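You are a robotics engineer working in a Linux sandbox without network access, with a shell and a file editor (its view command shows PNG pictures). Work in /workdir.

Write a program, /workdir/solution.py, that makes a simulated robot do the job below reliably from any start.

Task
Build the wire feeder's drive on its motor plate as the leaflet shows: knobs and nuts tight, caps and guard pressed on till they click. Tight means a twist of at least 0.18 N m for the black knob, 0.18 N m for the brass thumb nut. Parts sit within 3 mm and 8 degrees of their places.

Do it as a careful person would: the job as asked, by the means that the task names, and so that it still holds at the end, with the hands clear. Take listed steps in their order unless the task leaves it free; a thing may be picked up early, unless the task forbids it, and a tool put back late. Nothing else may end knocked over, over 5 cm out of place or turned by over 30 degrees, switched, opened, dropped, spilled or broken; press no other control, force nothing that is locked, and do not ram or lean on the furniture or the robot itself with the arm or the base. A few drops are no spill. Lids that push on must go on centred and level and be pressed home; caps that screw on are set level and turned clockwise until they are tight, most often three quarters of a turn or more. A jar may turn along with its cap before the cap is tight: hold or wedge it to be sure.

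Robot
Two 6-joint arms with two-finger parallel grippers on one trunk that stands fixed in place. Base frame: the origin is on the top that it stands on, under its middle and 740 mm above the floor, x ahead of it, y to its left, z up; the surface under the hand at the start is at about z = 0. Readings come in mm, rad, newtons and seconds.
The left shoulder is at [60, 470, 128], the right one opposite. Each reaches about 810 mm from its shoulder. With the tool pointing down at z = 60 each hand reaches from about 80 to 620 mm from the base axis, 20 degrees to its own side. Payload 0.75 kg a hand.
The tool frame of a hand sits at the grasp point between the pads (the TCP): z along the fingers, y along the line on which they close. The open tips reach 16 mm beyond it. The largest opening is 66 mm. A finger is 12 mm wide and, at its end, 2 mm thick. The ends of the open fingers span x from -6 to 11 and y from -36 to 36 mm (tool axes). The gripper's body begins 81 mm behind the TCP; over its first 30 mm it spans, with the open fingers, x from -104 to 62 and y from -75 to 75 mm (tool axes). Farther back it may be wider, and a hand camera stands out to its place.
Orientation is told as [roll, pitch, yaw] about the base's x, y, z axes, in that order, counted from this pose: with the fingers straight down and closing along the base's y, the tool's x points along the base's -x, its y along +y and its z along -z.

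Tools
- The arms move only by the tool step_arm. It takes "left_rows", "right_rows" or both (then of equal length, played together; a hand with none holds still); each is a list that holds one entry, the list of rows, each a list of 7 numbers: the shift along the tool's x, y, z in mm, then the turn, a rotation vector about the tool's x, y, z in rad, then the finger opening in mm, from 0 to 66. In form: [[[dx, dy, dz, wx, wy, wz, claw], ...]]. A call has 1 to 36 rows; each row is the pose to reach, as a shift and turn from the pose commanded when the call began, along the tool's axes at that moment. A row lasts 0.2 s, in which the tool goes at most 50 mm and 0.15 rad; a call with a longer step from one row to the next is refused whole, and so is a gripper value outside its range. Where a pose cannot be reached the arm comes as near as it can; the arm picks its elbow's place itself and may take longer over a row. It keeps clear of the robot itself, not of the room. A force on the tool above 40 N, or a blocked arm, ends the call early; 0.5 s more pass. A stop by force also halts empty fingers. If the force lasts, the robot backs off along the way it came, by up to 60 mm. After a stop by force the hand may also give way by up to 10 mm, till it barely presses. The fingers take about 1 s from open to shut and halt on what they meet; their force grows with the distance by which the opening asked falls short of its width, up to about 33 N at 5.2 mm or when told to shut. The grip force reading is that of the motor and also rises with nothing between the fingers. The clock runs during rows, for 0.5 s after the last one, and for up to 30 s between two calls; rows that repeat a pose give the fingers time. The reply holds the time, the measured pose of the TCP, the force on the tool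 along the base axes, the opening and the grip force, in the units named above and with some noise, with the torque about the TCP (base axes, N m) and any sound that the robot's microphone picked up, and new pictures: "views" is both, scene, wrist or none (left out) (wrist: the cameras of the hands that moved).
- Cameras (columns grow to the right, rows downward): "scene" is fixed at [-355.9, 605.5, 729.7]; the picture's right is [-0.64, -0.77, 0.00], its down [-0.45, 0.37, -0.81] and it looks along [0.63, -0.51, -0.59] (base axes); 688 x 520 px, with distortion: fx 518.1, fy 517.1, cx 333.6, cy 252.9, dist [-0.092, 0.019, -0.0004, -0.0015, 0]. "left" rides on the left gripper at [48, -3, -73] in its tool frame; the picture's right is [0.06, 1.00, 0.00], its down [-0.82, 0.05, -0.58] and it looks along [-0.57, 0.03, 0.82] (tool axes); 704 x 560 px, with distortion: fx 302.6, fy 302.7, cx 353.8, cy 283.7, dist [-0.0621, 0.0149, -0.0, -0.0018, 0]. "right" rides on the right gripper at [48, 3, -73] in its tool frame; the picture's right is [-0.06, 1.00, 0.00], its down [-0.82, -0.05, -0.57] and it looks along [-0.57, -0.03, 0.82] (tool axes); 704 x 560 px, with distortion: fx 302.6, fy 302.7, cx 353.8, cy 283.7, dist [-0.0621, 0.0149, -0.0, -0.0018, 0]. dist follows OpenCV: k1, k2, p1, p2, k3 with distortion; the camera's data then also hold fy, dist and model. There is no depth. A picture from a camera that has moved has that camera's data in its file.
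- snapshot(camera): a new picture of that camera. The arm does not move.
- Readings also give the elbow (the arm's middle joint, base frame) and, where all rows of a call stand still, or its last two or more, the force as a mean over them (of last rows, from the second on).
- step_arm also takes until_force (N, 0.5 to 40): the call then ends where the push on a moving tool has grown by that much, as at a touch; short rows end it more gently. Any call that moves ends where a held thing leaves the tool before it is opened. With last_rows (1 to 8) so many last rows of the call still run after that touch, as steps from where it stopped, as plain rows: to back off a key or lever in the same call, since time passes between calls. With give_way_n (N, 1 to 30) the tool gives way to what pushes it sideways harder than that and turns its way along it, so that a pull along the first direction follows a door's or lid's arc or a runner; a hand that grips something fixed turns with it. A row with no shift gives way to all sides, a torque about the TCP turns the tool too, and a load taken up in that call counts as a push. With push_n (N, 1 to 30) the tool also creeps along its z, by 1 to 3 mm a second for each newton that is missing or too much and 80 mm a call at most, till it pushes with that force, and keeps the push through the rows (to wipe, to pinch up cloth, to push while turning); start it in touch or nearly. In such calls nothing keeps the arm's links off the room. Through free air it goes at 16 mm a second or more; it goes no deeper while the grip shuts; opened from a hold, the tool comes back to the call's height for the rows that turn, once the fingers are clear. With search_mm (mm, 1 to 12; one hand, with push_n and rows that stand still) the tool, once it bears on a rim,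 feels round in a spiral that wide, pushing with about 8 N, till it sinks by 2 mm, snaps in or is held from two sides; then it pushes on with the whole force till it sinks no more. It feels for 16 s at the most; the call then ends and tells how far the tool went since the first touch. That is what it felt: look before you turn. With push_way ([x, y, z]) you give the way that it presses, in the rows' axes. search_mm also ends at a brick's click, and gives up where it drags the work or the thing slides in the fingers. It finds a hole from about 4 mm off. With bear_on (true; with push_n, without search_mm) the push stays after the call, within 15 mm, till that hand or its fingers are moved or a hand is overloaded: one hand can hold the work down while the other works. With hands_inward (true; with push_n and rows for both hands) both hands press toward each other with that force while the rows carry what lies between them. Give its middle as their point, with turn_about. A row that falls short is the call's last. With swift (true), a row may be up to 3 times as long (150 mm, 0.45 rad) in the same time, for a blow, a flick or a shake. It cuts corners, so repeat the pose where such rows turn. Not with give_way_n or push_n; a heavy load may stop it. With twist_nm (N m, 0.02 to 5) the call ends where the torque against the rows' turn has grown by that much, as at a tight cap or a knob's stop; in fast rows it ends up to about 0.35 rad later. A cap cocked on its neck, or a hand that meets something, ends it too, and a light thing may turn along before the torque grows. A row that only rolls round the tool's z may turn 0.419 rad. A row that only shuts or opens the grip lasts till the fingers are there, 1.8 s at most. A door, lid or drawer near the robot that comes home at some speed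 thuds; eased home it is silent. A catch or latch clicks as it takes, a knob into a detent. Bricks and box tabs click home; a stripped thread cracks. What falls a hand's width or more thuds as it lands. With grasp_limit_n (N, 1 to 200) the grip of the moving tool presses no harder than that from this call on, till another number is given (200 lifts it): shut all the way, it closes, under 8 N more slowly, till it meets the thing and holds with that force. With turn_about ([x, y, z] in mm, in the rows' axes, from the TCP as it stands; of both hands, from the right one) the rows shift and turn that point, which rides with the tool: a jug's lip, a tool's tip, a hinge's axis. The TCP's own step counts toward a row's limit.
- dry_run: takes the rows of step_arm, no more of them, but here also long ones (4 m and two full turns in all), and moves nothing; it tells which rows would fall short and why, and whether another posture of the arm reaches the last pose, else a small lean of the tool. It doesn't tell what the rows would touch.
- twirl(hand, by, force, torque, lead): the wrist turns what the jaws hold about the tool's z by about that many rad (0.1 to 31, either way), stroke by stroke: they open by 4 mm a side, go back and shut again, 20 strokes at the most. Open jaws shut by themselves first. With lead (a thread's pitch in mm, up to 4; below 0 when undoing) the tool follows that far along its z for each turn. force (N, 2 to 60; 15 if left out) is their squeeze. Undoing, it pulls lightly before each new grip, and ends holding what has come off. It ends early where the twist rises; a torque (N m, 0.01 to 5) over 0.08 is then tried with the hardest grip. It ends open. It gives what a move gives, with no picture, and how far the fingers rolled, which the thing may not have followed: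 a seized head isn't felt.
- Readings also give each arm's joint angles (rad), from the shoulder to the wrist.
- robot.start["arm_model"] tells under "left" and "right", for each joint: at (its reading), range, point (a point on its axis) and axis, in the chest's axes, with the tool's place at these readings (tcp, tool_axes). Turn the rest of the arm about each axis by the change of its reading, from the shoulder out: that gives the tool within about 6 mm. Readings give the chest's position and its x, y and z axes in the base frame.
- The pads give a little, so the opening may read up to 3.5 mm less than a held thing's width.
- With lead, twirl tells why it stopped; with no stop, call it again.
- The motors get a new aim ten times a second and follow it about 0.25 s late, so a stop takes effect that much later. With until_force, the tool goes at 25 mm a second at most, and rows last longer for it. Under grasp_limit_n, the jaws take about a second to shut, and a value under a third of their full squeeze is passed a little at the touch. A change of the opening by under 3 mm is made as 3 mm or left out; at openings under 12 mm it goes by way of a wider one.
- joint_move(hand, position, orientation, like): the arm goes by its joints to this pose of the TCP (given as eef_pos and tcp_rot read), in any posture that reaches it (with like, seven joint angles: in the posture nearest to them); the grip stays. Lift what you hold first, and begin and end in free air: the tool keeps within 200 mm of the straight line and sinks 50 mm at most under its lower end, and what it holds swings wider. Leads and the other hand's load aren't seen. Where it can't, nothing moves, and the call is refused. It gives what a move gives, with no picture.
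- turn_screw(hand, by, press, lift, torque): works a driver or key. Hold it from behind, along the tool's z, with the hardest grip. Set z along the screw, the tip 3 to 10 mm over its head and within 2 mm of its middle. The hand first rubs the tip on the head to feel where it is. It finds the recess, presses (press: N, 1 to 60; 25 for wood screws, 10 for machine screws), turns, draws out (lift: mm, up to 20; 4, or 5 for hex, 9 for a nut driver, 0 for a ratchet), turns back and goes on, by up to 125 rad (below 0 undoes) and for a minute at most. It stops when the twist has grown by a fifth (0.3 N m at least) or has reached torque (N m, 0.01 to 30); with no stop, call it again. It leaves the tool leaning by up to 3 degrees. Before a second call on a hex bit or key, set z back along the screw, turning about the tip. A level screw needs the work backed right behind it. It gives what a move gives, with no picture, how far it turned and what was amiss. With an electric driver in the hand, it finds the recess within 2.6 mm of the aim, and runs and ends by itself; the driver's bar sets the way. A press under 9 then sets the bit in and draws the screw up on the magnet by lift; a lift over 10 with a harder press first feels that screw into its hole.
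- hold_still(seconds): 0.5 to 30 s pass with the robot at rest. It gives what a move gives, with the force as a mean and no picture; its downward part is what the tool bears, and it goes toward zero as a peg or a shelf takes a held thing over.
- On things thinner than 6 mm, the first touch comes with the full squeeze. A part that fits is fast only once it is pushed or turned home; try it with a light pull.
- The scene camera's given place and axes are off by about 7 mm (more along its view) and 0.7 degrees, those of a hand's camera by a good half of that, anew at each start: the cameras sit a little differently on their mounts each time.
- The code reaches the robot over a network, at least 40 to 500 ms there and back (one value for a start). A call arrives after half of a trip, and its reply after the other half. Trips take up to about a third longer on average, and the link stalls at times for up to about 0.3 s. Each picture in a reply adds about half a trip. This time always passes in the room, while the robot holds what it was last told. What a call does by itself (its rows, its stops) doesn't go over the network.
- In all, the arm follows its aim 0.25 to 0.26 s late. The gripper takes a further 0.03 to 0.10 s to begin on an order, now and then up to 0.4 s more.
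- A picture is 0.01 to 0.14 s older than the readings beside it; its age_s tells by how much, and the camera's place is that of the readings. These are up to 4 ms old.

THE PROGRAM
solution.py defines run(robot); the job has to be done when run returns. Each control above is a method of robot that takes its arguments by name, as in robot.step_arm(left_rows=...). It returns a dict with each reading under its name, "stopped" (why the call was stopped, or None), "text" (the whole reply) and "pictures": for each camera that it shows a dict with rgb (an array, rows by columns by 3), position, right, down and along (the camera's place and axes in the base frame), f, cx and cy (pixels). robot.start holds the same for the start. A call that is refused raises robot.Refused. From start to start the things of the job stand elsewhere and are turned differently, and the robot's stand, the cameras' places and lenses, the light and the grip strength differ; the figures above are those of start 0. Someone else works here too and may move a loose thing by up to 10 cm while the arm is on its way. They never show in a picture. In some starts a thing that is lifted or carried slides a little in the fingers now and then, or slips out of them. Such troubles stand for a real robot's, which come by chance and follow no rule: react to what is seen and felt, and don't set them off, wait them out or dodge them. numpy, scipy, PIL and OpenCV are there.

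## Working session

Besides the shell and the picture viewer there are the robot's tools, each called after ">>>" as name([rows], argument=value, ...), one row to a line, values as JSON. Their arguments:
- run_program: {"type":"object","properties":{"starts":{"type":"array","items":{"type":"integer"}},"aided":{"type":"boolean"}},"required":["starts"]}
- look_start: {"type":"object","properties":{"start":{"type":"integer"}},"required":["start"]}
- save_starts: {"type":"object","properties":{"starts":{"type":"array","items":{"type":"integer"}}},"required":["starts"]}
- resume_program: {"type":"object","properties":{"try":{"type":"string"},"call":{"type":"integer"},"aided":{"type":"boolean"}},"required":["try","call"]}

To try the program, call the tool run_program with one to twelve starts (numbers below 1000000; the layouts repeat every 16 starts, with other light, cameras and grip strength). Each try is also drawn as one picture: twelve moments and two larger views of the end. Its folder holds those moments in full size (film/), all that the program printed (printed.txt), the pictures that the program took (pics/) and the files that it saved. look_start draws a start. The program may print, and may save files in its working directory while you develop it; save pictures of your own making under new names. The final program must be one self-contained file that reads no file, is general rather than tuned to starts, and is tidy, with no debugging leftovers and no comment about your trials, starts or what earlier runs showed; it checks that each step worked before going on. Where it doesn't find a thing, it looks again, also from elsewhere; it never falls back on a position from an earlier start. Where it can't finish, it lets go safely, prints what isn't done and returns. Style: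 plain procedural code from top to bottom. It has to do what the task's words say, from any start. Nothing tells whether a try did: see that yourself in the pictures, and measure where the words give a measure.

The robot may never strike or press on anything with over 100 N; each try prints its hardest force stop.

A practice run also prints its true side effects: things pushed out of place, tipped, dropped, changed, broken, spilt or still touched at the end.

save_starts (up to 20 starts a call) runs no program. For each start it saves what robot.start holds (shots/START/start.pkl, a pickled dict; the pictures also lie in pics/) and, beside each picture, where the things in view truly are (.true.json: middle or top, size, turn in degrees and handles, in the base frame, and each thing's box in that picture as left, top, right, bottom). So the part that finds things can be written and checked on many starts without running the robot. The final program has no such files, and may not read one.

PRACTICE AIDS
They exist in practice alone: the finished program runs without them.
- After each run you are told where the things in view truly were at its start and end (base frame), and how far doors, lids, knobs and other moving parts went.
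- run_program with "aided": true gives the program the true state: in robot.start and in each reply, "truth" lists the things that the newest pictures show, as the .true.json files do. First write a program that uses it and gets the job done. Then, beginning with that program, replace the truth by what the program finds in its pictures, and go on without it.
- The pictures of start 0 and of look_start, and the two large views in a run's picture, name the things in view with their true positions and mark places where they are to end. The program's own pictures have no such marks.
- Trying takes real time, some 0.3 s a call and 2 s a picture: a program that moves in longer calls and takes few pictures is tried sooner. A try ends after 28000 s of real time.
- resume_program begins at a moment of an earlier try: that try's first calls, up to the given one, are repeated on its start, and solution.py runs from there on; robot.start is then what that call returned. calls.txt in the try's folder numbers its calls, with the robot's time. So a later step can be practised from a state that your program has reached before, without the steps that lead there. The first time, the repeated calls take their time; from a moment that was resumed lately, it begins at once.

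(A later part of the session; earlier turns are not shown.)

```bash
cd /workdir && cat src/45_colours.py src/50_calibrate.py src/55_find.py
```

```text
# ---------------------------------------------------------------- colours

# Each colour is a set of boxes in lightness, coolness and purpleness, all counted from the table's colour.
COLOURS = {
    "white": [((-0.25, 9), (0.055, 0.35), (-0.15, 0.15))],
    "silver": [((-0.55, 9), (0.055, 0.35), (-0.15, 0.2)), ((0.2, 9), (-0.1, 0.35), (-0.15, 0.2))],
    "dark": [((-9, -0.5), (-0.25, 0.4), (-0.14, 0.25)), ((-9, -0.12), (0.055, 0.4), (-0.12, 0.25))],
    "brass": [((-9, 9), (-9, -0.1), (-9, -0.05)), ((0.25, 9), (-9, 0.25), (-9, 0.15))],
    "red": [((-9, 9), (-9, -0.2), (0.42, 9))],
    "orange": [((-9, 9), (-9, -0.4), (-0.03, 0.42))],
    "blue": [((-9, 9), (0.42, 9), (-0.1, 9))],
    "green": [((-9, 9), (0.02, 0.6), (-9, -0.15)), ((-9, 9), (0.17, 0.6), (-9, -0.08)), ((-9, -0.6), (-0.15, 0.6), (-9, -0.08))],
}


def hidden_pixels(view, blockers, step=4):
    """A mask of the pixels that these blockers cover."""
    height, width = view["rgb"].shape[:2]
    grid = np.stack(np.meshgrid(np.arange(step / 2, width, step), np.arange(step / 2, height, step)), -1)
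    mask = blocked(3000 * rays(view, grid), blockers).reshape(grid.shape[:2]).astype(np.uint8)
    return cv2.resize(255 * mask, (width, height)) > 60


def tints(view, free):
    """Lightness, redness and blueness of each pixel (logarithms), counted from the table's colour at that place."""
    image = np.log(cv2.GaussianBlur(view["rgb"].astype(np.float32) * view["gain"], (0, 0), 0.8) + 12)
    tint = np.dstack([image.mean(2), image[..., 0] - image[..., 1], image[..., 2] - image[..., 1]])
    height, width = free.shape
    y, x = np.mgrid[-1:1:height * 1j, -1:1:width * 1j].astype(np.float32)
    terms = np.dstack([np.ones_like(x), x, y, x * x, x * y, y * y])
    values, places = tint[::5, ::5][free[::5, ::5]], terms[::5, ::5][free[::5, ::5]]
    warm = (values[:, 2] < -0.08) & (values[:, 1] > 0) & (values[:, 0] > 4.3)
    fitted = np.zeros((6, 3))
    fitted[0] = np.median(values[warm] if warm.sum() > 100 else values, 0)
    for limit in (2.0, 1.5, 1.0, 1.0):
        alike = (np.abs(values - places @ fitted) < limit * np.array([0.15, 0.035, 0.045])).all(1)
        fitted += np.linalg.solve(places[alike].T @ places[alike] + 3 * np.eye(6),
                                  places[alike].T @ (values - places @ fitted)[alike])
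    return tint - terms @ fitted.astype(np.float32)


def colour_shares(view, free):
    """For each colour a map of how well the pixels agree with it, 0 to 1."""
    light, red, blue = np.moveaxis(tints(view, free), 2, 0)
    channels = ((light, 0.2), (blue - red, 0.05), (blue + red, 0.06))
    shares = {}
    for colour, boxes in COLOURS.items():
        depths = [np.min([np.minimum(values - low, high - values) / softness
                          for (values, softness), (low, high) in zip(channels, box)], 0) for box in boxes]
        shares[colour] = np.clip(0.5 + np.max(depths, 0), 0, 1) * free
    return dict(shares, any=np.max(list(shares.values()), 0))


def patches(mask, least):
    """The pixels (column, row) of each connected patch of at least that size, largest first."""
    count, labels, stats, _ = cv2.connectedComponentsWithStats(mask.astype(np.uint8))
    found = []
    for label in sorted(range(1, count), key=lambda label: -stats[label, 4]):
        left, top, width, height, size = stats[label]
        if size >= least:
            found.append(np.argwhere(labels[top:top + height, left:left + width] == label)[:, ::-1] + (left, top))
    return found


def on_level(view, camera, spots, height):
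    """Where the lines of sight through these pixels meet the level of that height."""
    ways = rays(view, spots) @ camera[:3, :3].T
    return camera[:3, 3] + ways * ((height - camera[2, 3]) / np.minimum(ways[:, 2:], -0.05))


# ---------------------------------------------------------------- finding the plate, and the arms' flaws from it

def see_fingers(view):
    """The tool's pose in the camera's frame as the fingers show it, and how surely; None if they don't show well."""
    end, *roots = finger_solids()
    shape = make_shape(both_fingers([end], view["width"]), hidden=both_fingers(roots, view["width"]), spacing=1.0)
    guess = inverse(view["hand"]["mount"])
    start, _ = shift_shape(view, shape, guess, lattice(12, 12, 12, 1.5), blur=3.0)
    start, _ = shift_shape(view, shape, start, lattice(1.5, 1.5, 1.5, 0.5), blur=1.5)
    place, support, told = fit_shape(view, shape, guess, [5, 5, 5, .006, .006, .006], (4, 3, 2, 1.5, 1.5), (), start)
    return (place, told) if support > 0.6 else None


def whitener(told, noise):
    """Scales a pose's error to standard deviations, given what a picture told and what the arm adds."""
    spread = np.linalg.inv(told + 1e-3 * np.diag(1 / np.square(noise))) + np.diag(np.square(noise))
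    return np.linalg.cholesky(np.linalg.inv(spread)).T


def note_sighting(job, view, plate=None):
    """Keeps what this view shows of the fingers and of the plate (its pose in the camera's frame, and how surely)."""
    sighting = dict(hand=view["hand"], joints=view["joints"])
    fingers = see_fingers(view)
    if fingers:
        job["sightings"].append(dict(sighting, of="fingers", place=fingers[0],
                                     scale=whitener(fingers[1], [.2, .2, .2, .01, .01, .01])))
    if plate:
        job["sightings"].append(dict(sighting, of="plate", place=plate[0],
                                     scale=whitener(plate[1], [.6, .6, .6, .004, .004, .003])))


def calibrate(job):
    """Fits both arms' flaws and the plate's place to all the sightings."""
    hands, count = job["hands"], len(FLAW_DOUBT)

    def misfits(values):
        flaws = dict(zip(hands, values[3:].reshape(2, count) * FLAW_DOUBT))
        plate = job["plate"] @ flat(10 * values[0], 10 * values[1], 0, 0.05 * values[2])
        rows = [0.01 * values[:3], values[3:]]
        for sighting in job["sightings"]:
            own = flaws[sighting["hand"]["name"]]
            if sighting["of"] == "plate":
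                expected = inverse(camera_of(sighting, own)) @ plate
            else:
                expected = inverse(camera_seat(sighting["hand"], own))
            rows.append(sighting["scale"] @ twist_of(inverse(sighting["place"]) @ expected))
        return np.concatenate(rows)

    values = np.r_[0, 0, 0, np.concatenate([hand["flaws"] / FLAW_DOUBT for hand in hands.values()])]
    values = least_squares(misfits, values, max_nfev=6).x
    values = least_squares(misfits, values, loss="cauchy", f_scale=2.5, max_nfev=6).x
    job["plate"] = job["plate"] @ flat(10 * values[0], 10 * values[1], 0, 0.05 * values[2])
    for hand, flaws in zip(hands.values(), values[3:].reshape(2, count) * FLAW_DOUBT):
        hand["flaws"] = flaws


def fit_plate(view, guess, span):
    """Fits the bare plate, which lies up to span mm from the guess (camera frame)."""
    blockers = fingers_in(view, 2.5)
    start, _ = shift_shape(view, PLATE, guess, lattice(span, span, span / 2, 3.0), blockers, blur=3.0)
    return fit_shape(view, PLATE, start, [30, 30, 30, .08, .08, .08], (14, 12, 10, 8, 6, 4, 3, 2, 1.5, 1.5), blockers)


def spot_plate(view):
    """The middle of the largest grey patch of the plate's size, and the fit of the plate to it if that holds."""
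    camera, free = camera_of(view), ~hidden_pixels(view, fingers_in(view, 4.0))
    light, red, blue = np.moveaxis(tints(view, free), 2, 0)
    grey = free & (blue - red > 0.11) & (blue - red < 0.7) & (blue > 0.05) & (np.abs(light) < 0.55)
    grey = cv2.morphologyEx(grey.astype(np.uint8), cv2.MORPH_OPEN, np.ones((7, 7), np.uint8))
    hint = None
    for patch in patches(grey, 1500)[:3]:
        points = on_level(view, camera, patch[::5], PLATE_HEIGHT)
        middle, size, angle = cv2.minAreaRect(points[:, :2].astype(np.float32))
        if max(size) > 270 or min(size) > 170:
            continue
        hint = np.r_[middle, PLATE_HEIGHT] if hint is None else hint
        if max(size) > 160 and min(size) > 95:
            yaw = np.radians(angle + (90 if size[0] > size[1] else 0))
            fits = [fit_plate(view, inverse(camera) @ flat(*middle, PLATE_HEIGHT, yaw + half), 12) for half in (0, np.pi)]
            place, support, told = max(fits, key=lambda fit: fit[1])
            if support > 0.45:
                return hint, (place, told)
    return hint, None


def plate_poses(hand, middle):
    """Tool poses in reach that show the plate's middle from many sides."""
    bearing = np.arctan2(*(middle - hand["shoulder"])[1::-1])
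    poses = []
    for distance, yaw, pitch, roll in ((290, 0, -0.15, 0), (200, 0, -0.1, 0), (210, 0.8, -0.1, 0.3), (210, -0.8, -0.1, -0.3),
                                       (200, -1.7, 0.1, -0.1), (330, 0, -0.65, 0), (190, 0, -0.5, 0),
                                       (240, 0.3, -0.3, -0.4), (200, 1.6, 0.1, 0.15)):
        for outward in np.arange(0, 0.65, 0.1):
            attitude = flat(0, 0, 0, bearing) @ pose(rotation=(0, -outward, 0)) @ upright(0, 0, 0, yaw, pitch, roll)
            tool = aiming(hand, middle, distance, attitude, row=125)
            if joint_room(hand, tool) > 0.05 and tool[2, 3] > 140:
                poses.append(tool)
                break
    return poses


def stow(hand):
    """Lifts the hand and takes it to its own side."""
    here = tool_now(hand)
    if here[2, 3] < 170:
        go(hand, raised(here, 170 - here[2, 3]))
    return go(hand, upright(330, 450 * hand["side"], 200))


def find_plate(job, hand):
    """Looks over the table from several places till the plate shows whole."""
    for x, y in ((260, 60), (380, 100), (150, 130), (300, 300), (450, 300), (150, 300)):
        tool = upright(x, y * hand["side"], 270, 0, -0.1, -0.25 * hand["side"])
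        for _ in range(3):
            go(hand, tool, rest=1)
            view = look(hand)
            hint, fit = spot_plate(view)
            if fit:
                seen = camera_of(view) @ fit[0]
                job["plate"] = flat(*seen[:2, 3], PLATE_HEIGHT, yaw_of(seen))
                note_sighting(job, view, fit)
                calibrate(job)
                return True
            poses = [] if hint is None else plate_poses(hand, hint)
            if not poses:
                break
            tool = poses[0]
    return False


def learn_arm(job, hand):
    """Views the plate from many sides and learns from that where the tool truly is. True if that worked."""
    good = 0
    for tool in plate_poses(hand, job["plate"][:3, 3]):
        go(hand, tool, rest=2)
        view = look(hand)
        place, support, told = fit_plate(view, inverse(camera_of(view)) @ job["plate"], 12 if good > 1 else 45)
        if support > 0.4:
            good += 1
            note_sighting(job, view, (place, told))
            if good <= 2:
                calibrate(job)
    calibrate(job)
    return good >= 4


# ---------------------------------------------------------------- finding the leaflet and the loose parts

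def fixtures(job):
    """All that stands on the table but the loose parts, as (shape, pose)."""
    things = [(MAST, np.eye(4)), (PLATE, job["plate"])]
    things += [(STAND, flat(*hand["shoulder"][:2])) for hand in job["hands"].values()]
    things += [(part["kind"]["shape"], job["plate"] @ part["place"]) for part in job["mounted"]]
    return things + ([] if job["leaflet"] is None else [(LEAFLET, job["leaflet"])])


def limbs(job, looker):
    """The arms as they stand, but for the hand that looks, as (shape, pose)."""
    things = []
    for hand in job["hands"].values():
        joints, tool = joints_now(hand), tool_now(hand)
        upper = pose(hand["shoulder"]) @ hinge(2, joints[0]) @ hinge(1, joints[1])
        things += [(LIMB, upper), (LIMB, upper @ hinge(1, 0, UPPER_ARM) @ hinge(1, joints[2]) @ pose((0, 0, -45)))]
        if hand is not looker:
            things += [(PALM, tool), *((FINGER, place) for place in finger_places(tool, OPEN))]
        if hand["held"]:
            things.append((hand["held"]["kind"]["shape"], tool @ hand["held"]["place"]))
    return things


def study(job, view):
    """Adds to the view which pixels show the open table, and their colours."""
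    view["camera"] = camera_of(view)
    back = inverse(view["camera"])
    view["blockers"] = fingers_in(view, 2.0) + [(shape, back @ place, 2.5) for shape, place in
                                                fixtures(job) + (view.get("limbs") or limbs(job, view["hand"]))]
    view["free"] = ~hidden_pixels(view, view["blockers"])
    view["shares"] = colour_shares(view, view["free"])
    return view


def spot_leaflet(views):
    """The pose behind the plate at which the leaflet agrees best with all these views, or None."""
    def fit(view, place, reaches):
        seen = inverse(camera_of(view)) @ place
        seen, support, _ = fit_shape(view, LEAFLET, seen, [10, 10, 2, .005, .005, .03], reaches, fingers_in(view, 3.0))
        return flat(*(camera_of(view) @ seen)[:2, 3], 0, yaw_of(camera_of(view) @ seen)), support

    places = []
    for view in sorted(views, key=lambda view: -camera_of(view)[0, 2])[:2]:
        camera = camera_of(view)
        for y in np.arange(-240, 241, 80):
            tries = [shift_shape(view, LEAFLET, inverse(camera) @ flat(540, y, 0, yaw), lattice(90, 42, 0, 6),
                                 fingers_in(view, 3.0), 3.0) for yaw in np.arange(-0.3, 0.31, 0.03)]
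            places.append(fit(view, camera @ max(tries, key=lambda found: found[1])[0], (6, 4, 3, 2))[0])
    supports = [sorted(fit(view, place, (6, 4, 2))[1] for view in views) for place in places]
    best = np.argmax(np.sum(supports, 1))
    return places[best] if supports[best][-1] > 0.45 else None


def silhouette(view, kind, place):
    """Pixels spread over the part (camera frame) and over a ring round it, with the colour due there or 'ring'."""
    coats = sorted(kind["solids"], key=lambda solid: -np.linalg.norm(carry(place, solid[0].mean(0))))
    coats += kind["coats"] if inverse(place)[2, 3] > kind["height"] else ()
    outlines = [pixels(view, carry(place, corners)) for corners, _ in coats]
    spots = np.vstack(outlines)
    step = np.sqrt(np.prod(np.ptp(spots, axis=0)) / 900)
    corner = spots.min(0) - 5 * step
    canvas = np.zeros((np.ptp(spots, axis=0)[::-1] / step + 11).astype(int), np.uint8)
    names = ["ring", *dict.fromkeys(colour for _, colour in coats)]
    for outline, (_, colour) in zip(outlines, coats):
        hull = cv2.convexHull(np.round(16 * (outline - corner) / step).astype(np.int32))
        cv2.fillConvexPoly(canvas, hull, names.index(colour), shift=4)
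    gap = cv2.distanceTransform((canvas == 0).astype(np.uint8), cv2.DIST_L2, 3)
    masks = [(gap > 0.9) & (gap < 4.1)] + [canvas == number for number in range(1, len(names))]
    return {name: corner + step * np.argwhere(mask)[::2, ::-1] for name, mask in zip(names, masks)}


def match_colours(view, kind, place, shifts):
    """The part's pose after the best of these shifts (base frame), how well its colours agree, and its share in view."""
    back = inverse(view["camera"])
    spots, middle = silhouette(view, kind, back @ place), carry(place, kind["middle"])
    moves = pixels(view, carry(back, middle + shifts)) - pixels(view, carry(back, middle))

    def total(image, name):
        return cv2.remap(image, *np.float32(spots[name] + moves[:, None]).transpose(2, 0, 1), cv2.INTER_NEAREST).sum(1)

    colours = [name for name in spots if name != "ring" and len(spots[name])]
    agree = sum(total(view["shares"][name], name) for name in colours)
    shown = sum(total(view["free"].view(np.uint8), name) for name in colours)
    spill = total(view["shares"]["any"], "ring")
    area = sum(len(spots[name]) for name in colours)
    scores = agree / (0.8 * shown + 0.2 * area + 1.5 * spill)
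    best = scores.argmax()
    return pose(shifts[best]) @ place, scores[best], shown[best] / area


def colour_peaks(view, kind):
    """The places on the table round which the picture shows much of this kind's colours."""
    grid = np.stack(np.meshgrid(np.arange(-120, 720, 4.0), np.arange(-680, 680, 4.0), 0.0), -1)[:, :, 0]
    seen = carry(inverse(view["camera"]), grid + (0, 0, kind["middle"][2]))
    spots = pixels(view, seen)
    near = in_frame(view, spots, 0) & (seen[..., 2] > 0.45 * np.linalg.norm(seen, axis=2))
    near &= np.linalg.norm(seen, axis=2) < 3 * view["camera"][2, 3]
    share = np.max([view["shares"][colour] for _, colour in (kind["solids"][0], *kind["coats"])], 0)
    heap = cv2.GaussianBlur(sample(cv2.blur(share, (3, 3)), spots) * near, (0, 0), kind["size"] / 16)
    wide = cv2.GaussianBlur(heap, (0, 0), kind["size"] / 6)
    peaks = grid[(heap == cv2.dilate(heap, np.ones((5, 5)))) & (heap > 0.12) & (heap > 1.5 * wide)]
    return peaks[(peaks[:, 0] < 675) & (np.abs(peaks[:, 1]) < 630)]


def fit_loose(view, kind, place):
    """Fits a part that rests on the table to the edges; gives a record of it with the merit of the fit."""
    back = inverse(view["camera"])
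    scale = view["f"] / np.linalg.norm(carry(back, place[:3, 3]))
    reaches = np.maximum(np.array([2.5, 2.0, 1.2, 0.8, 0.6]) * scale, 1.5)
    doubt = [4, 4, 1.5, .008, .008, 0.15 if kind["period"] else 0.001]
    seen, support, _ = fit_shape(view, kind["shape"], back @ place, doubt, reaches, view["blockers"])
    place, colour, shown = match_colours(view, kind, view["camera"] @ seen, np.zeros((1, 3)))
    return dict(kind=kind, place=place, merit=colour * (0.4 + support), colour=colour, support=support, shown=shown,
                clarity=shown ** 3 * scale)


def spot_parts(view, kinds=KINDS):
    """The loose parts of these kinds that the view shows."""
    found = []
    for kind in kinds:
        shifts = lattice(0.3 * kind["size"], 0.3 * kind["size"], 0, kind["size"] / 30)
        for peak in colour_peaks(view, kind):
            yaws = np.arange(0, kind["period"], np.radians(10)) if kind["period"] else [0.0]
            tries = [match_colours(view, kind, flat(*peak, yaw) @ pose(-kind["middle"] * (1, 1, 0)), shifts) for yaw in yaws]
            tries.sort(key=lambda entry: -entry[1])
            other_way = [entry for entry in tries if abs(yaw_of(inverse(tries[0][0]) @ entry[0])) > 2]
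            for place, colour, shown in tries[:1] + other_way[:kind["period"] > 4]:
                if colour > 0.4 and shown > 0.4:
                    found.append(fit_loose(view, kind, place))
    parts = []
    for part in sorted(found, key=lambda part: -part["merit"]):
        if part["merit"] > 0.4 and part["shown"] > 0.55 and not any(same_spot(part, other) for other in parts):
            parts.append(part)
    return parts


def middle_of(part):
    return carry(part["place"], part["kind"]["middle"])


def same_spot(part, other):
    """Whether two records claim the same room on the table."""
    offset = middle_of(part) - middle_of(other)
    return (any((np.abs(offset @ one["place"][:3, :3]) < one["kind"]["half"] + 4)[:2].all() for one in (part, other))
            or clearance(*([(one["kind"]["shape"], one["place"])] for one in (part, other)), 0.0) < -3)


def take_stock(job, view):
    """Brings the list of loose parts up to date with this view. Returns the parts that it shows."""
    found = spot_parts(study(job, view))
    kept = []
    for part in job["loose"]:
        rivals = [other for other in found if same_spot(part, other)]
        seen = carry(inverse(view["camera"]), middle_of(part))
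        if rivals:
            if part["clarity"] > 1.5 * max(other["clarity"] for other in rivals):
                kept.append(part)
        elif not in_frame(view, pixels(view, seen)) or not 0 < seen[2] < np.linalg.norm(seen) < 420:
            kept.append(part)
        else:
            _, colour, shown = match_colours(view, part["kind"], part["place"], lattice(8, 8, 0, 2))
            if shown < 0.9 or (colour > 0.4 and view["f"] / np.linalg.norm(seen) < part["clarity"]):
                kept.append(part)
    job["loose"] = kept + [part for part in found if not any(same_spot(part, other) for other in kept)]
    return found


def survey(job, stations):
    """Yields pictures of the table, taken by each hand from these (x, y, z, yaw, pitch) on its own side."""
    for hand in job["hands"].values():
        clear_way(job, hand)
        hand["claw"] = OPEN
        for x, y, z, yaw, pitch in stations:
            travel(job, hand, upright(x, y * hand["side"], z, yaw * hand["side"], pitch))
            yield dict(look(hand), limbs=limbs(job, hand))
```

```bash
cd /workdir && cat src/60_handle.py src/62_stock.py src/65_pick.py src/70_seat.py
```

```text
# ---------------------------------------------------------------- moving among the things

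def obstacles(job, but=None):
    return fixtures(job) + [(part["kind"]["shape"], part["place"]) for part in job["loose"] if part is not but]


def hand_bodies(tool, width, held=None):
    """The hand and what it holds, as (shape, pose)."""
    bodies = [(PALM, tool), *((FINGER, place) for place in finger_places(tool, width))]
    return bodies + ([(held["kind"]["shape"], tool @ held["place"])] if held else [])


def travel(job, hand, goal, rest=0):
    """Takes the hand up, over everything that stands in the way, and down to this pose."""
    here, things = tool_now(hand), obstacles(job)
    width = hand["held"]["kind"]["width"] if hand["held"] else hand["claw"]

    def legs(stations, speed):
        ends = [joints_within(hand, tool) for tool in stations]
        return [arc(hand, start, end, speed) for start, end in zip(ends, ends[1:]) if np.abs(end - start).max() > 0.002]

    def room(stations):
        gap = 20.0
        for joints in sum(legs(stations, 30.0), [joints_within(hand, stations[0])]):
            gap = clearance(hand_bodies(tool_at(hand, joints, hand["flaws"]), width, hand["held"]), things, gap)
        return gap

    best = None
    for height in np.arange(max(85, min(here[2, 3], goal[2, 3])), 330, 15):
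        start, end = (raised(tool, max(0, height - tool[2, 3])) for tool in (here, goal))
        detour = pose((290, 270 * hand["side"], height), end[:3, :3])
        for stations in ([start, end], [start, detour, end]):
            gap = room(stations)
            if best is None or gap > best[0] + 0.5:
                best = gap, stations
        if best[0] > 19:
            break
    return play(hand, [joints for leg in legs([here, *best[1], goal], 42.0) for joints in leg + leg[-1:]], rest)


def back_off(hand, distance):
    return glide(hand, drawn_back(tool_now(hand), distance), 7.0, rest=0)


def park(job, hand):
    hand["claw"] = hand["claw"] if hand["held"] else OPEN
    home = upright(330, 450 * hand["side"], 200)
    return np.linalg.norm(tool_now(hand)[:3, 3] - home[:3, 3]) < 30 or travel(job, hand, home)


def grasp_on(kind, yaw, pitch=0.0, roll=0.0):
    """The tool's pose in the part's frame, with the fingertips at its grip."""
    return pose(kind["grip"]) @ upright(0, 0, 0, yaw, pitch, roll) @ pose((-kind["bite"], 0, -16))


def grasp_yaws(kind):
    return np.radians(np.arange(0, 360, 10)) if kind["closing"] is None else kind["closing"] + np.array([0, np.pi])


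def ease(hand, tool):
    """How comfortably the arm takes this pose and one a little above it; below 0 it can't."""
    return min(joint_room(hand, tool), joint_room(hand, raised(tool, 40)) + 0.05)


def rate(hand, tool, width, things, wanted):
    """How good a grasping pose is: room for the fingers first, then comfort. None if it is out of the question."""
    comfort = ease(hand, tool)
    if comfort < 0.08:
        return None
    gap = clearance(hand_bodies(tool, width), things, wanted)
    return None if gap < -3 else gap - wanted + min(comfort, 0.5) - 0.15 * abs(joints_for(hand, tool)[5])


# ---------------------------------------------------------------- keeping track of the loose parts

def clear_way(job, hand):
    """Gets the other hand out of this one's way."""
    for other in job["hands"].values():
        if other is not hand:
            park(job, other)


def strike(job, part):
    job["loose"] = [other for other in job["loose"] if other is not part]


def view_spot(job, target, distance):
    """A picture of this spot from a side that hasn't been tried, or None if no hand gets there."""
    things, options = obstacles(job), []
    for hand in job["hands"].values():
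        for yaw in np.radians(np.arange(0, 360, 30)):
            for pitch in (0.0, -0.3, -0.6, 0.25):
                tool = aiming(hand, target, distance, upright(0, 0, 0, yaw, pitch), row=170)
                rating = None if hand["held"] or tool[2, 3] < 70 else rate(hand, tool, OPEN, things, 15.0)
                if rating is None:
                    continue
                camera = tool @ camera_seat(hand, hand["flaws"])
                back = inverse(camera)
                hidden = blocked(carry(back, target + circle(25, 0, corners=8)),
                                 [(shape, back @ place, 2.0) for shape, place in fixtures(job)]).mean()
                known = sum(max(0, 1 - np.linalg.norm(camera[:3, 3] - eye) / 150) for eye in job["viewpoints"][-12:])
                way = np.linalg.norm(tool[:3, 3] - tool_now(hand)[:3, 3]) / 1000
                options.append((rating - 4 * hidden - known - way - 0.8 * abs(pitch + 0.1), hand, tool))
    if not options:
        return None
    _, hand, tool = max(options, key=lambda option: option[0])
    clear_way(job, hand)
    hand["claw"] = OPEN
    travel(job, hand, tool, rest=1)
    view = look(hand)
    job["viewpoints"].append(camera_of(view)[:3, 3])
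    return view


def look_at(job, target, distance=170.0):
    """Takes stock round this spot. Returns the parts that show there."""
    view = view_spot(job, target, distance)
    found = take_stock(job, view) if view else []
    say('look_at', view and view['hand']['name'], target, [(p['kind']['name'], middle_of(p)[:2].round().tolist(), round(p['merit'], 2)) for p in found if np.linalg.norm(middle_of(p) - target) < 60])  # dev
    return found


def look_again(job, part):
    """Replaces a record by what a close look at its spot shows."""
    part["clarity"] = 0.0
    found = look_at(job, middle_of(part))
    strike(job, part)
    for other in found:
        other["checked"] = other["clarity"] > 1.2 or same_spot(part, other)


def surplus(job, kind):
    """How many more parts of this kind are on record than the leaflet calls for."""
    held = [hand["held"] for hand in job["hands"].values() if hand["held"]]
    return (sum(part["kind"] is kind for part in job["loose"] + job["mounted"] + held)
            - sum(seat["kind"] is kind for step in leaflet_steps() for seat in step))


def clear_doubts(job, kinds):
    """Looks closely at each record of these kinds that is weak, or of a kind that was counted too often."""
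    for _ in range(14):
        missing = any(surplus(job, kind) < 0 for kind in kinds)
        doubtful = [part for part in job["loose"] if part["kind"] in kinds and not part.get("checked") and
                    (surplus(job, part["kind"]) > 0 or part["merit"] < (0.75 if missing else 0.5))]
        if not doubtful:
            return
        look_again(job, min(doubtful, key=lambda part: part["merit"]))


# ---------------------------------------------------------------- picking a part up and putting it down

def pick_options(job, hand, part, leans=((0, 0),)):
    """The (rating, grasp) with which this hand can take the part, best first."""
    kind, things = part["kind"], obstacles(job, but=part)
    options = []
    for yaw in grasp_yaws(kind):
        for pitch, roll in leans:
            grasp = grasp_on(kind, yaw, pitch, roll)
            rating = rate(hand, part["place"] @ grasp, kind["width"] + 10, things, 7.0)
            if rating is not None:
                options.append((rating - abs(pitch) - 3 * abs(roll), grasp))
    return sorted(options, key=lambda option: -option[0])


def nearest_twin(place, kind, like):
    """The pose that looks the same as place and is turned most nearly as like."""
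    yaw = yaw_of(inverse(place) @ like)
    return place @ flat(0, 0, 0, yaw - wrap(yaw, kind["period"]) if kind["period"] else yaw)


def gripped(kind, place):
    """How a part at this pose (tool frame) lies once the fingers have shut on it."""
    grip, across = carry(place, kind["grip"]), place[1, :3] * (1, 1, 0)
    if kind["closing"] is not None:
        across = across * (np.abs(across) == np.abs(across).max())
    rotation = place[:3, :3] @ turn(np.cross(unit(across), place[1, :3]))
    return pose(grip * (1, 0, 1), rotation) @ pose(-kind["grip"])


def holding(hand):
    """Whether the part is still between the fingers; if not, it is struck from the hand."""
    if hand["held"] and read(hand, "width") < hand["held"]["kind"]["width"] - 5:
        say('LOST', hand['held']['kind']['name'], tool_now(hand)[:3, 3])  # dev
        hand["last_seen"][hand["held"]["kind"]["name"]] = tool_now(hand)[:3, 3] * (1, 1, 0)
        hand["held"] = None
    return hand["held"] is not None


def widest_opening(kind, tool, things):
    """An opening round the part that keeps the fingers off its neighbours."""
    return next((kind["width"] + spare for spare in (18, 14, 10)
                 if clearance(hand_bodies(tool, kind["width"] + spare), things, 5) > 4), kind["width"] + 7)


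def on_plate(place):
    return place[2, 3] > 30


def shows_well(kind, support):
    """Whether so much support for its edges proves a part on the plate; teeth give little."""
    return support > (0.25 if kind is GEAR else 0.38)


def locate(job, view, kind, place):
    """The pose of a part that stands near this one, on the table or the plate, or None; and the fit's support."""
    if not on_plate(place):
        seen = fit_loose(study(job, view), kind, place)
        return seen["place"] if seen["merit"] > 0.3 else None, seen["support"]
    back = inverse(camera_of(view))
    blockers = fingers_in(view, 2.0) + [(join_shapes(assembly(job)), back @ job["plate"], -0.7)]
    start, _ = shift_shape(view, kind["shape"], back @ place, lattice(2, 2, 2, 1.0), blockers)
    doubt = [2, 2, 2, 0.03, 0.03, 0.15 if kind["period"] else 0.001]
    seen, support, _ = fit_shape(view, kind["shape"], start, doubt, (4, 3, 2, 1.5, 1.5), blockers)
    return inverse(back) @ seen if shows_well(kind, support) else None, support


def level_at_grip(kind, place):
    return levelled(place @ pose(kind["grip"])) @ pose(-kind["grip"])


def close_on(job, hand, kind, place, grasp):
    """Lowers the open fingers round the part, checks by eye that they stand right, and shuts them."""
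    tool = level_at_grip(kind, place) @ grasp
    above = drawn_back(tool, kind["height"] - kind["grip"][2] + 8)
    if not (glide(hand, above, 10.0) and settle(hand, above, 2.0, 2) and glide(hand, tool, 5.0, until_force=10.0)):
        return False
    for _ in range(4):
        place, support = locate(job, look(hand), kind, place)
        if place is None:
            break
        tool = level_at_grip(kind, place) @ grasp
        miss = (inverse(tool_now(hand)) @ tool)[:3, 3]
        say('  at grip', miss, support)  # dev
        if (np.abs(miss) < (2.0, 3.0, 2.6)).all():
            width = set_claw(hand, 0, grasp_limit_n=200)
            say('  width', width, kind['width'])  # dev
            if abs(width + 1.5 - kind["width"]) < 3.5:
                hand["held"] = dict(kind=kind, place=gripped(kind, inverse(tool_now(hand)) @ place), support=support)
            break
        if not settle(hand, tool, 1.2, 3):
            break
    return hand["held"] is not None


def pick(job, hand, part, grasp):
    """Looks at the part from near by and takes it. False if it wasn't as expected or the fingers missed it."""
    kind, place = part["kind"], part["place"]
    clear_way(job, hand)
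    job["last_seen"][kind["name"]] = middle_of(part) * (1, 1, 0)
    hand["claw"] = opening = widest_opening(kind, place @ grasp, obstacles(job, but=part))
    above = drawn_back(level_at_grip(kind, place) @ grasp, kind["height"] - kind["grip"][2] + 45)
    if not travel(job, hand, above, rest=1):
        return False
    if not on_plate(place):
        part["clarity"] = 0.0
        again = [other for other in take_stock(job, look(hand)) if other["kind"] is kind and same_spot(part, other)]
        say('pick', kind['name'], hand['name'], middle_of(part), [(middle_of(p), round(p['merit'], 2)) for p in again])  # dev
        strike(job, part)
        if not again:
            return False
        part, before, place = again[0], place, levelled(nearest_twin(again[0]["place"], kind, place))
        if kind["keyed"] and abs(yaw_of(inverse(before) @ place)) > 0.3:
            return False
        if clearance(hand_bodies(place @ grasp, opening), obstacles(job, but=part), 1) < -2:
            return False
    if close_on(job, hand, kind, place, grasp) or on_plate(place):
        strike(job, part)
    if not hand["held"]:
        set_claw(hand, opening)
        back_off(hand, 40)
    return hand["held"] is not None


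def see_held(view):
    """Fits the held part in the picture and notes how it lies in the hand. False if it can't be made out."""
    hand, tips = view["hand"], pose((0, 0, 16))
    held, blockers = hand["held"], fingers_in(view)
    kind = held["kind"]
    shape = join_shapes([(kind["shape"], inverse(tips) @ held["place"])])
    guess = inverse(camera_seat(hand, hand["flaws"])) @ tips
    doubt = np.array([1.0, 0.25, 1.0, 0.008, 0.03, 0.03 if kind["period"] else 0.004])
    place, support, _ = fit_shape(view, shape, guess, doubt, (3, 2, 1.5, 1.5), blockers)
    say('  held', (twist_of(inverse(guess) @ place) * (1, 1, 1, 57.3, 57.3, 57.3)).round(1).tolist(), support, held['support'])  # dev
    if support < 0.9 * held["support"]:
        yaws = np.arange(-0.4, 0.41, 0.1) if kind["period"] and kind["closing"] is None else [0.0]
        starts = [shift_shape(view, shape, guess @ pose(rotation=(0, pitch, 0)) @ flat(0, 0, 0, yaw), lattice(8, 0, 10, 1.0),
                              blockers, 3.0) for pitch in np.arange(-0.7, 0.71, 0.1) for yaw in yaws]
        slid = max((fit_shape(view, shape, start, 2.5 * doubt, (6, 4, 3, 2, 1.5, 1.5), blockers)
                    for start, _ in sorted(starts, key=lambda found: -found[1])[:4]), key=lambda fit: fit[1])
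        say('  slid?', (twist_of(inverse(guess) @ slid[0]) * (1, 1, 1, 57.3, 57.3, 57.3)).round(1).tolist(), slid[1], 'SLID' * int(slid[1] > 1.25 * support))  # dev
        if slid[1] > 1.25 * support:
            place, support, _ = slid
    known = support > 0.55 * held["support"]
    if known:
        held["place"] = tips @ inverse(guess) @ place @ inverse(tips) @ held["place"]
    return known


def well_held(held):
    """Whether the part lies in the fingers squarely and deeply enough to be put in its seat."""
    x, _, z = carry(held["place"], held["kind"]["grip"]) - (0, 0, 16)
    return tilt_of(held["place"] @ DOWN) < (0.1 if held["kind"] in THREADED else 0.25) and -4 < x < 6.5 and abs(z) < 5


# ---------------------------------------------------------------- putting a part in its place on the plate

def assembly(job, but=None):
    """The plate with the parts on it, as (shape, pose in the plate's frame)."""
    return [(PLATE, np.eye(4))] + [(part["kind"]["shape"], part["place"]) for part in job["mounted"] if part is not but]


def see_plate(job, view, blockers):
    """The plate's pose as this view shows it, and the fit's support."""
    shape, camera = join_shapes(assembly(job)), camera_of(view)
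    guess = inverse(camera) @ job["plate"]
    start, _ = shift_shape(view, shape, guess, lattice(4, 4, 2, 1.0), blockers)
    place, support, _ = fit_shape(view, shape, guess, [2, 2, 1.5, .008, .008, .008], (4, 3, 2, 1.5, 1.5), blockers, start)
    say('  plate', twist_of(inverse(guess) @ place) * (1, 1, 1, 57.3, 57.3, 57.3), support)  # dev
    return camera @ place, support


def seat_options(job, hand, seat, grasp):
    """The (rating, pose on the plate) with which this hand can bring a part so held to its seat, best first."""
    kind, things = seat["kind"], fixtures(job)
    options = []
    for yaw in np.arange(0, 2 * np.pi - 0.01, kind["period"] if kind["keyed"] else np.radians(10)):
        place = seat["place"] @ flat(0, 0, 0, yaw)
        rating = rate(hand, job["plate"] @ place @ grasp, kind["width"] + 6, things, 5.0)
        if rating is not None:
            options.append((rating, place))
    return sorted(options, key=lambda option: -option[0])


def hover_height(job, hand, place):
    """How far over its seat the held part has room on all sides."""
    things, held = assembly(job), hand["held"]
    for height in np.arange(6, 70, 2.0):
        tool = raised(place, height) @ inverse(held["place"])
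        if clearance(hand_bodies(tool, held["kind"]["width"], held), things, 4) > 3.5:
            break
    return height + 3


def sight_seat(job, hand, place):
    """From one picture: the tool's pose with the held part on its seat, and how far the part is from there.

    Both are None if the part has to be gripped anew.
    """
    view, held = look(hand), hand["held"]
    if not (holding(hand) and see_held(view) and well_held(held)):
        return None, None
    seen = inverse(camera_seat(hand, hand["flaws"])) @ held["place"]
    plate, _ = see_plate(job, view, fingers_in(view, 1.5) + [(held["kind"]["shape"], seen, 1.5)])
    offset = inverse(plate @ place) @ tool_now(hand) @ held["place"]
    say('  offset', twist_of(offset) * (1, 1, 1, 57.3, 57.3, 57.3))  # dev
    if not held["kind"]["keyed"]:
        place, offset = place @ flat(0, 0, 0, yaw_of(offset)), flat(0, 0, 0, -yaw_of(offset)) @ offset
    return plate @ place @ inverse(held["place"]), offset


def touch_down(hand, tool, force=7.0):
    """Lowers the hand straight to this pose's height and a little past it, till it bears on something."""
    here = tool_now(hand)
    glide(hand, raised(here, tool[2, 3] - here[2, 3] - 4), 3.0, rest=2, until_force=force)
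    say('  down', tool_now(hand)[:3, 3] - tool[:3, 3], read(hand, 'contact_force'))  # dev
    return tool_now(hand)[2, 3] - tool[2, 3]


def insert(job, hand, place):
    """Brings the held part onto its seat, as far as it goes without turning or pressing.

    Returns the tool's pose with the part all the way home, or None.
    """
    held = hand["held"]
    kind, height = held["kind"], hover_height(job, hand, place)
    tool = job["plate"] @ place @ inverse(held["place"])
    offset = (inverse(job["plate"] @ place) @ tool_now(hand) @ held["place"])[:3, 3]
    if kind in THREADED + PRESSED and np.linalg.norm(offset[:2]) < 3 and offset[2] < kind["start"] + 2.0:
        return raised(tool_now(hand), -offset[2])
    if not (travel(job, hand, raised(tool, height + 14)) and glide(hand, raised(tool, height + 2), 5.0)):
        return None
    for _ in range(4):
        tool, _ = sight_seat(job, hand, place)
        if tool is None or rate(hand, tool, kind["width"], fixtures(job), 1.0) is None:
            return None
        if not (settle(hand, raised(tool, height), 0.55, 6, carry(held["place"], kind["ends"])) and holding(hand)):
            return None
        say('  lined', tool_now(hand)[:3, 3] - tool[:3, 3])  # dev
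        if touch_down(hand, tool) > kind["start"] + 1.2 and holding(hand):
            send(hand, still(3), push_n=10.0, search_mm=3.0)
            say('  felt', tool_now(hand)[:3, 3] - tool[:3, 3], read(hand, 'contact_force'))  # dev
        if kind in THREADED and holding(hand) and tool_now(hand)[2, 3] - tool[2, 3] < kind["start"] + 2.0:
            return tool
        tool, offset = sight_seat(job, hand, place)
        if tool is None:
            return None
        misses = carry(offset, kind["ends"]) - kind["ends"]
        if misses[:, 2].max() < kind["start"] + 2.0 and np.abs(misses[:, :2]).max() < 2.2:
            if kind is ARM and abs(yaw_of(offset)) > 0.006:
                roll(hand, yaw_of(offset), 0.02)
            return tool
        if not glide(hand, raised(tool_now(hand), height + 4 - offset[2, 3]), 5.0):
            return None
    return None


def let_go(job, hand, kind):
    """Opens the fingers as far as there is room, and draws them back."""
    hand["held"] = None
    set_claw(hand, widest_opening(kind, tool_now(hand), obstacles(job)))
    back_off(hand, 40)


def examine(job, view, seat):
    """What the view shows at this seat: the part's pose in the plate's frame, or None if it isn't there."""
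    kind, back = seat["kind"], inverse(camera_of(view))
    others = dict(job, mounted=[other for other in job["mounted"] if other is not seat])
    plate, _ = see_plate(others, view, fingers_in(view, 1.5) + [(kind["shape"], back @ job["plate"] @ seat["place"], 3.0)])
    blockers = fingers_in(view, 1.5) + [(join_shapes(assembly(others)), back @ plate, -0.7)]
    guess = back @ plate @ seat["place"]
    yaws = [0] if not kind["period"] else np.arange(-0.12, 0.13, 0.04) if kind["keyed"] else np.arange(0, kind["period"], 0.15)
    doubt, fits = [0.5, 0.5, 1.0, 0.02, 0.02, 0.05 if kind["period"] else 0.001], []
    for shifts in (lattice(2.1, 2.1, 0.7, 0.7), lattice(1, 1, 8, 1.0) + (0, 0, 10)):
        start, _ = max((shift_shape(view, kind["shape"], guess @ flat(0, 0, 0, yaw), shifts, blockers) for yaw in yaws),
                       key=lambda found: found[1])
        fits.append(fit_shape(view, kind["shape"], start, doubt, (4, 3, 2, 1.5, 1.5), blockers))
    place, support, _ = fits[int(fits[1][1] > fits[0][1] + 0.08)]
    say('  examine', kind['name'], *[(twist_of(inverse(guess) @ f[0]) * (1, 1, 1, 57.3, 57.3, 57.3)).round(1).tolist() + [round(f[1], 2)] for f in fits])  # dev
    return inverse(back @ plate) @ place if shows_well(kind, support) else None


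def at_home(seat, place):
    """Whether a part at this pose on the plate sits as it should."""
    kind, offset = seat["kind"], inverse(seat["place"]) @ place
    turned = yaw_of(offset) * kind["keyed"]
    if kind is ARM and not -0.06 < -turned * seat["side"] < 0.02:
        return False
    return np.linalg.norm(offset[:2, 3]) < 2.6 and offset[2, 3] < 2.5 and tilt_of(offset) < 0.1 and abs(turned) < 0.11
```

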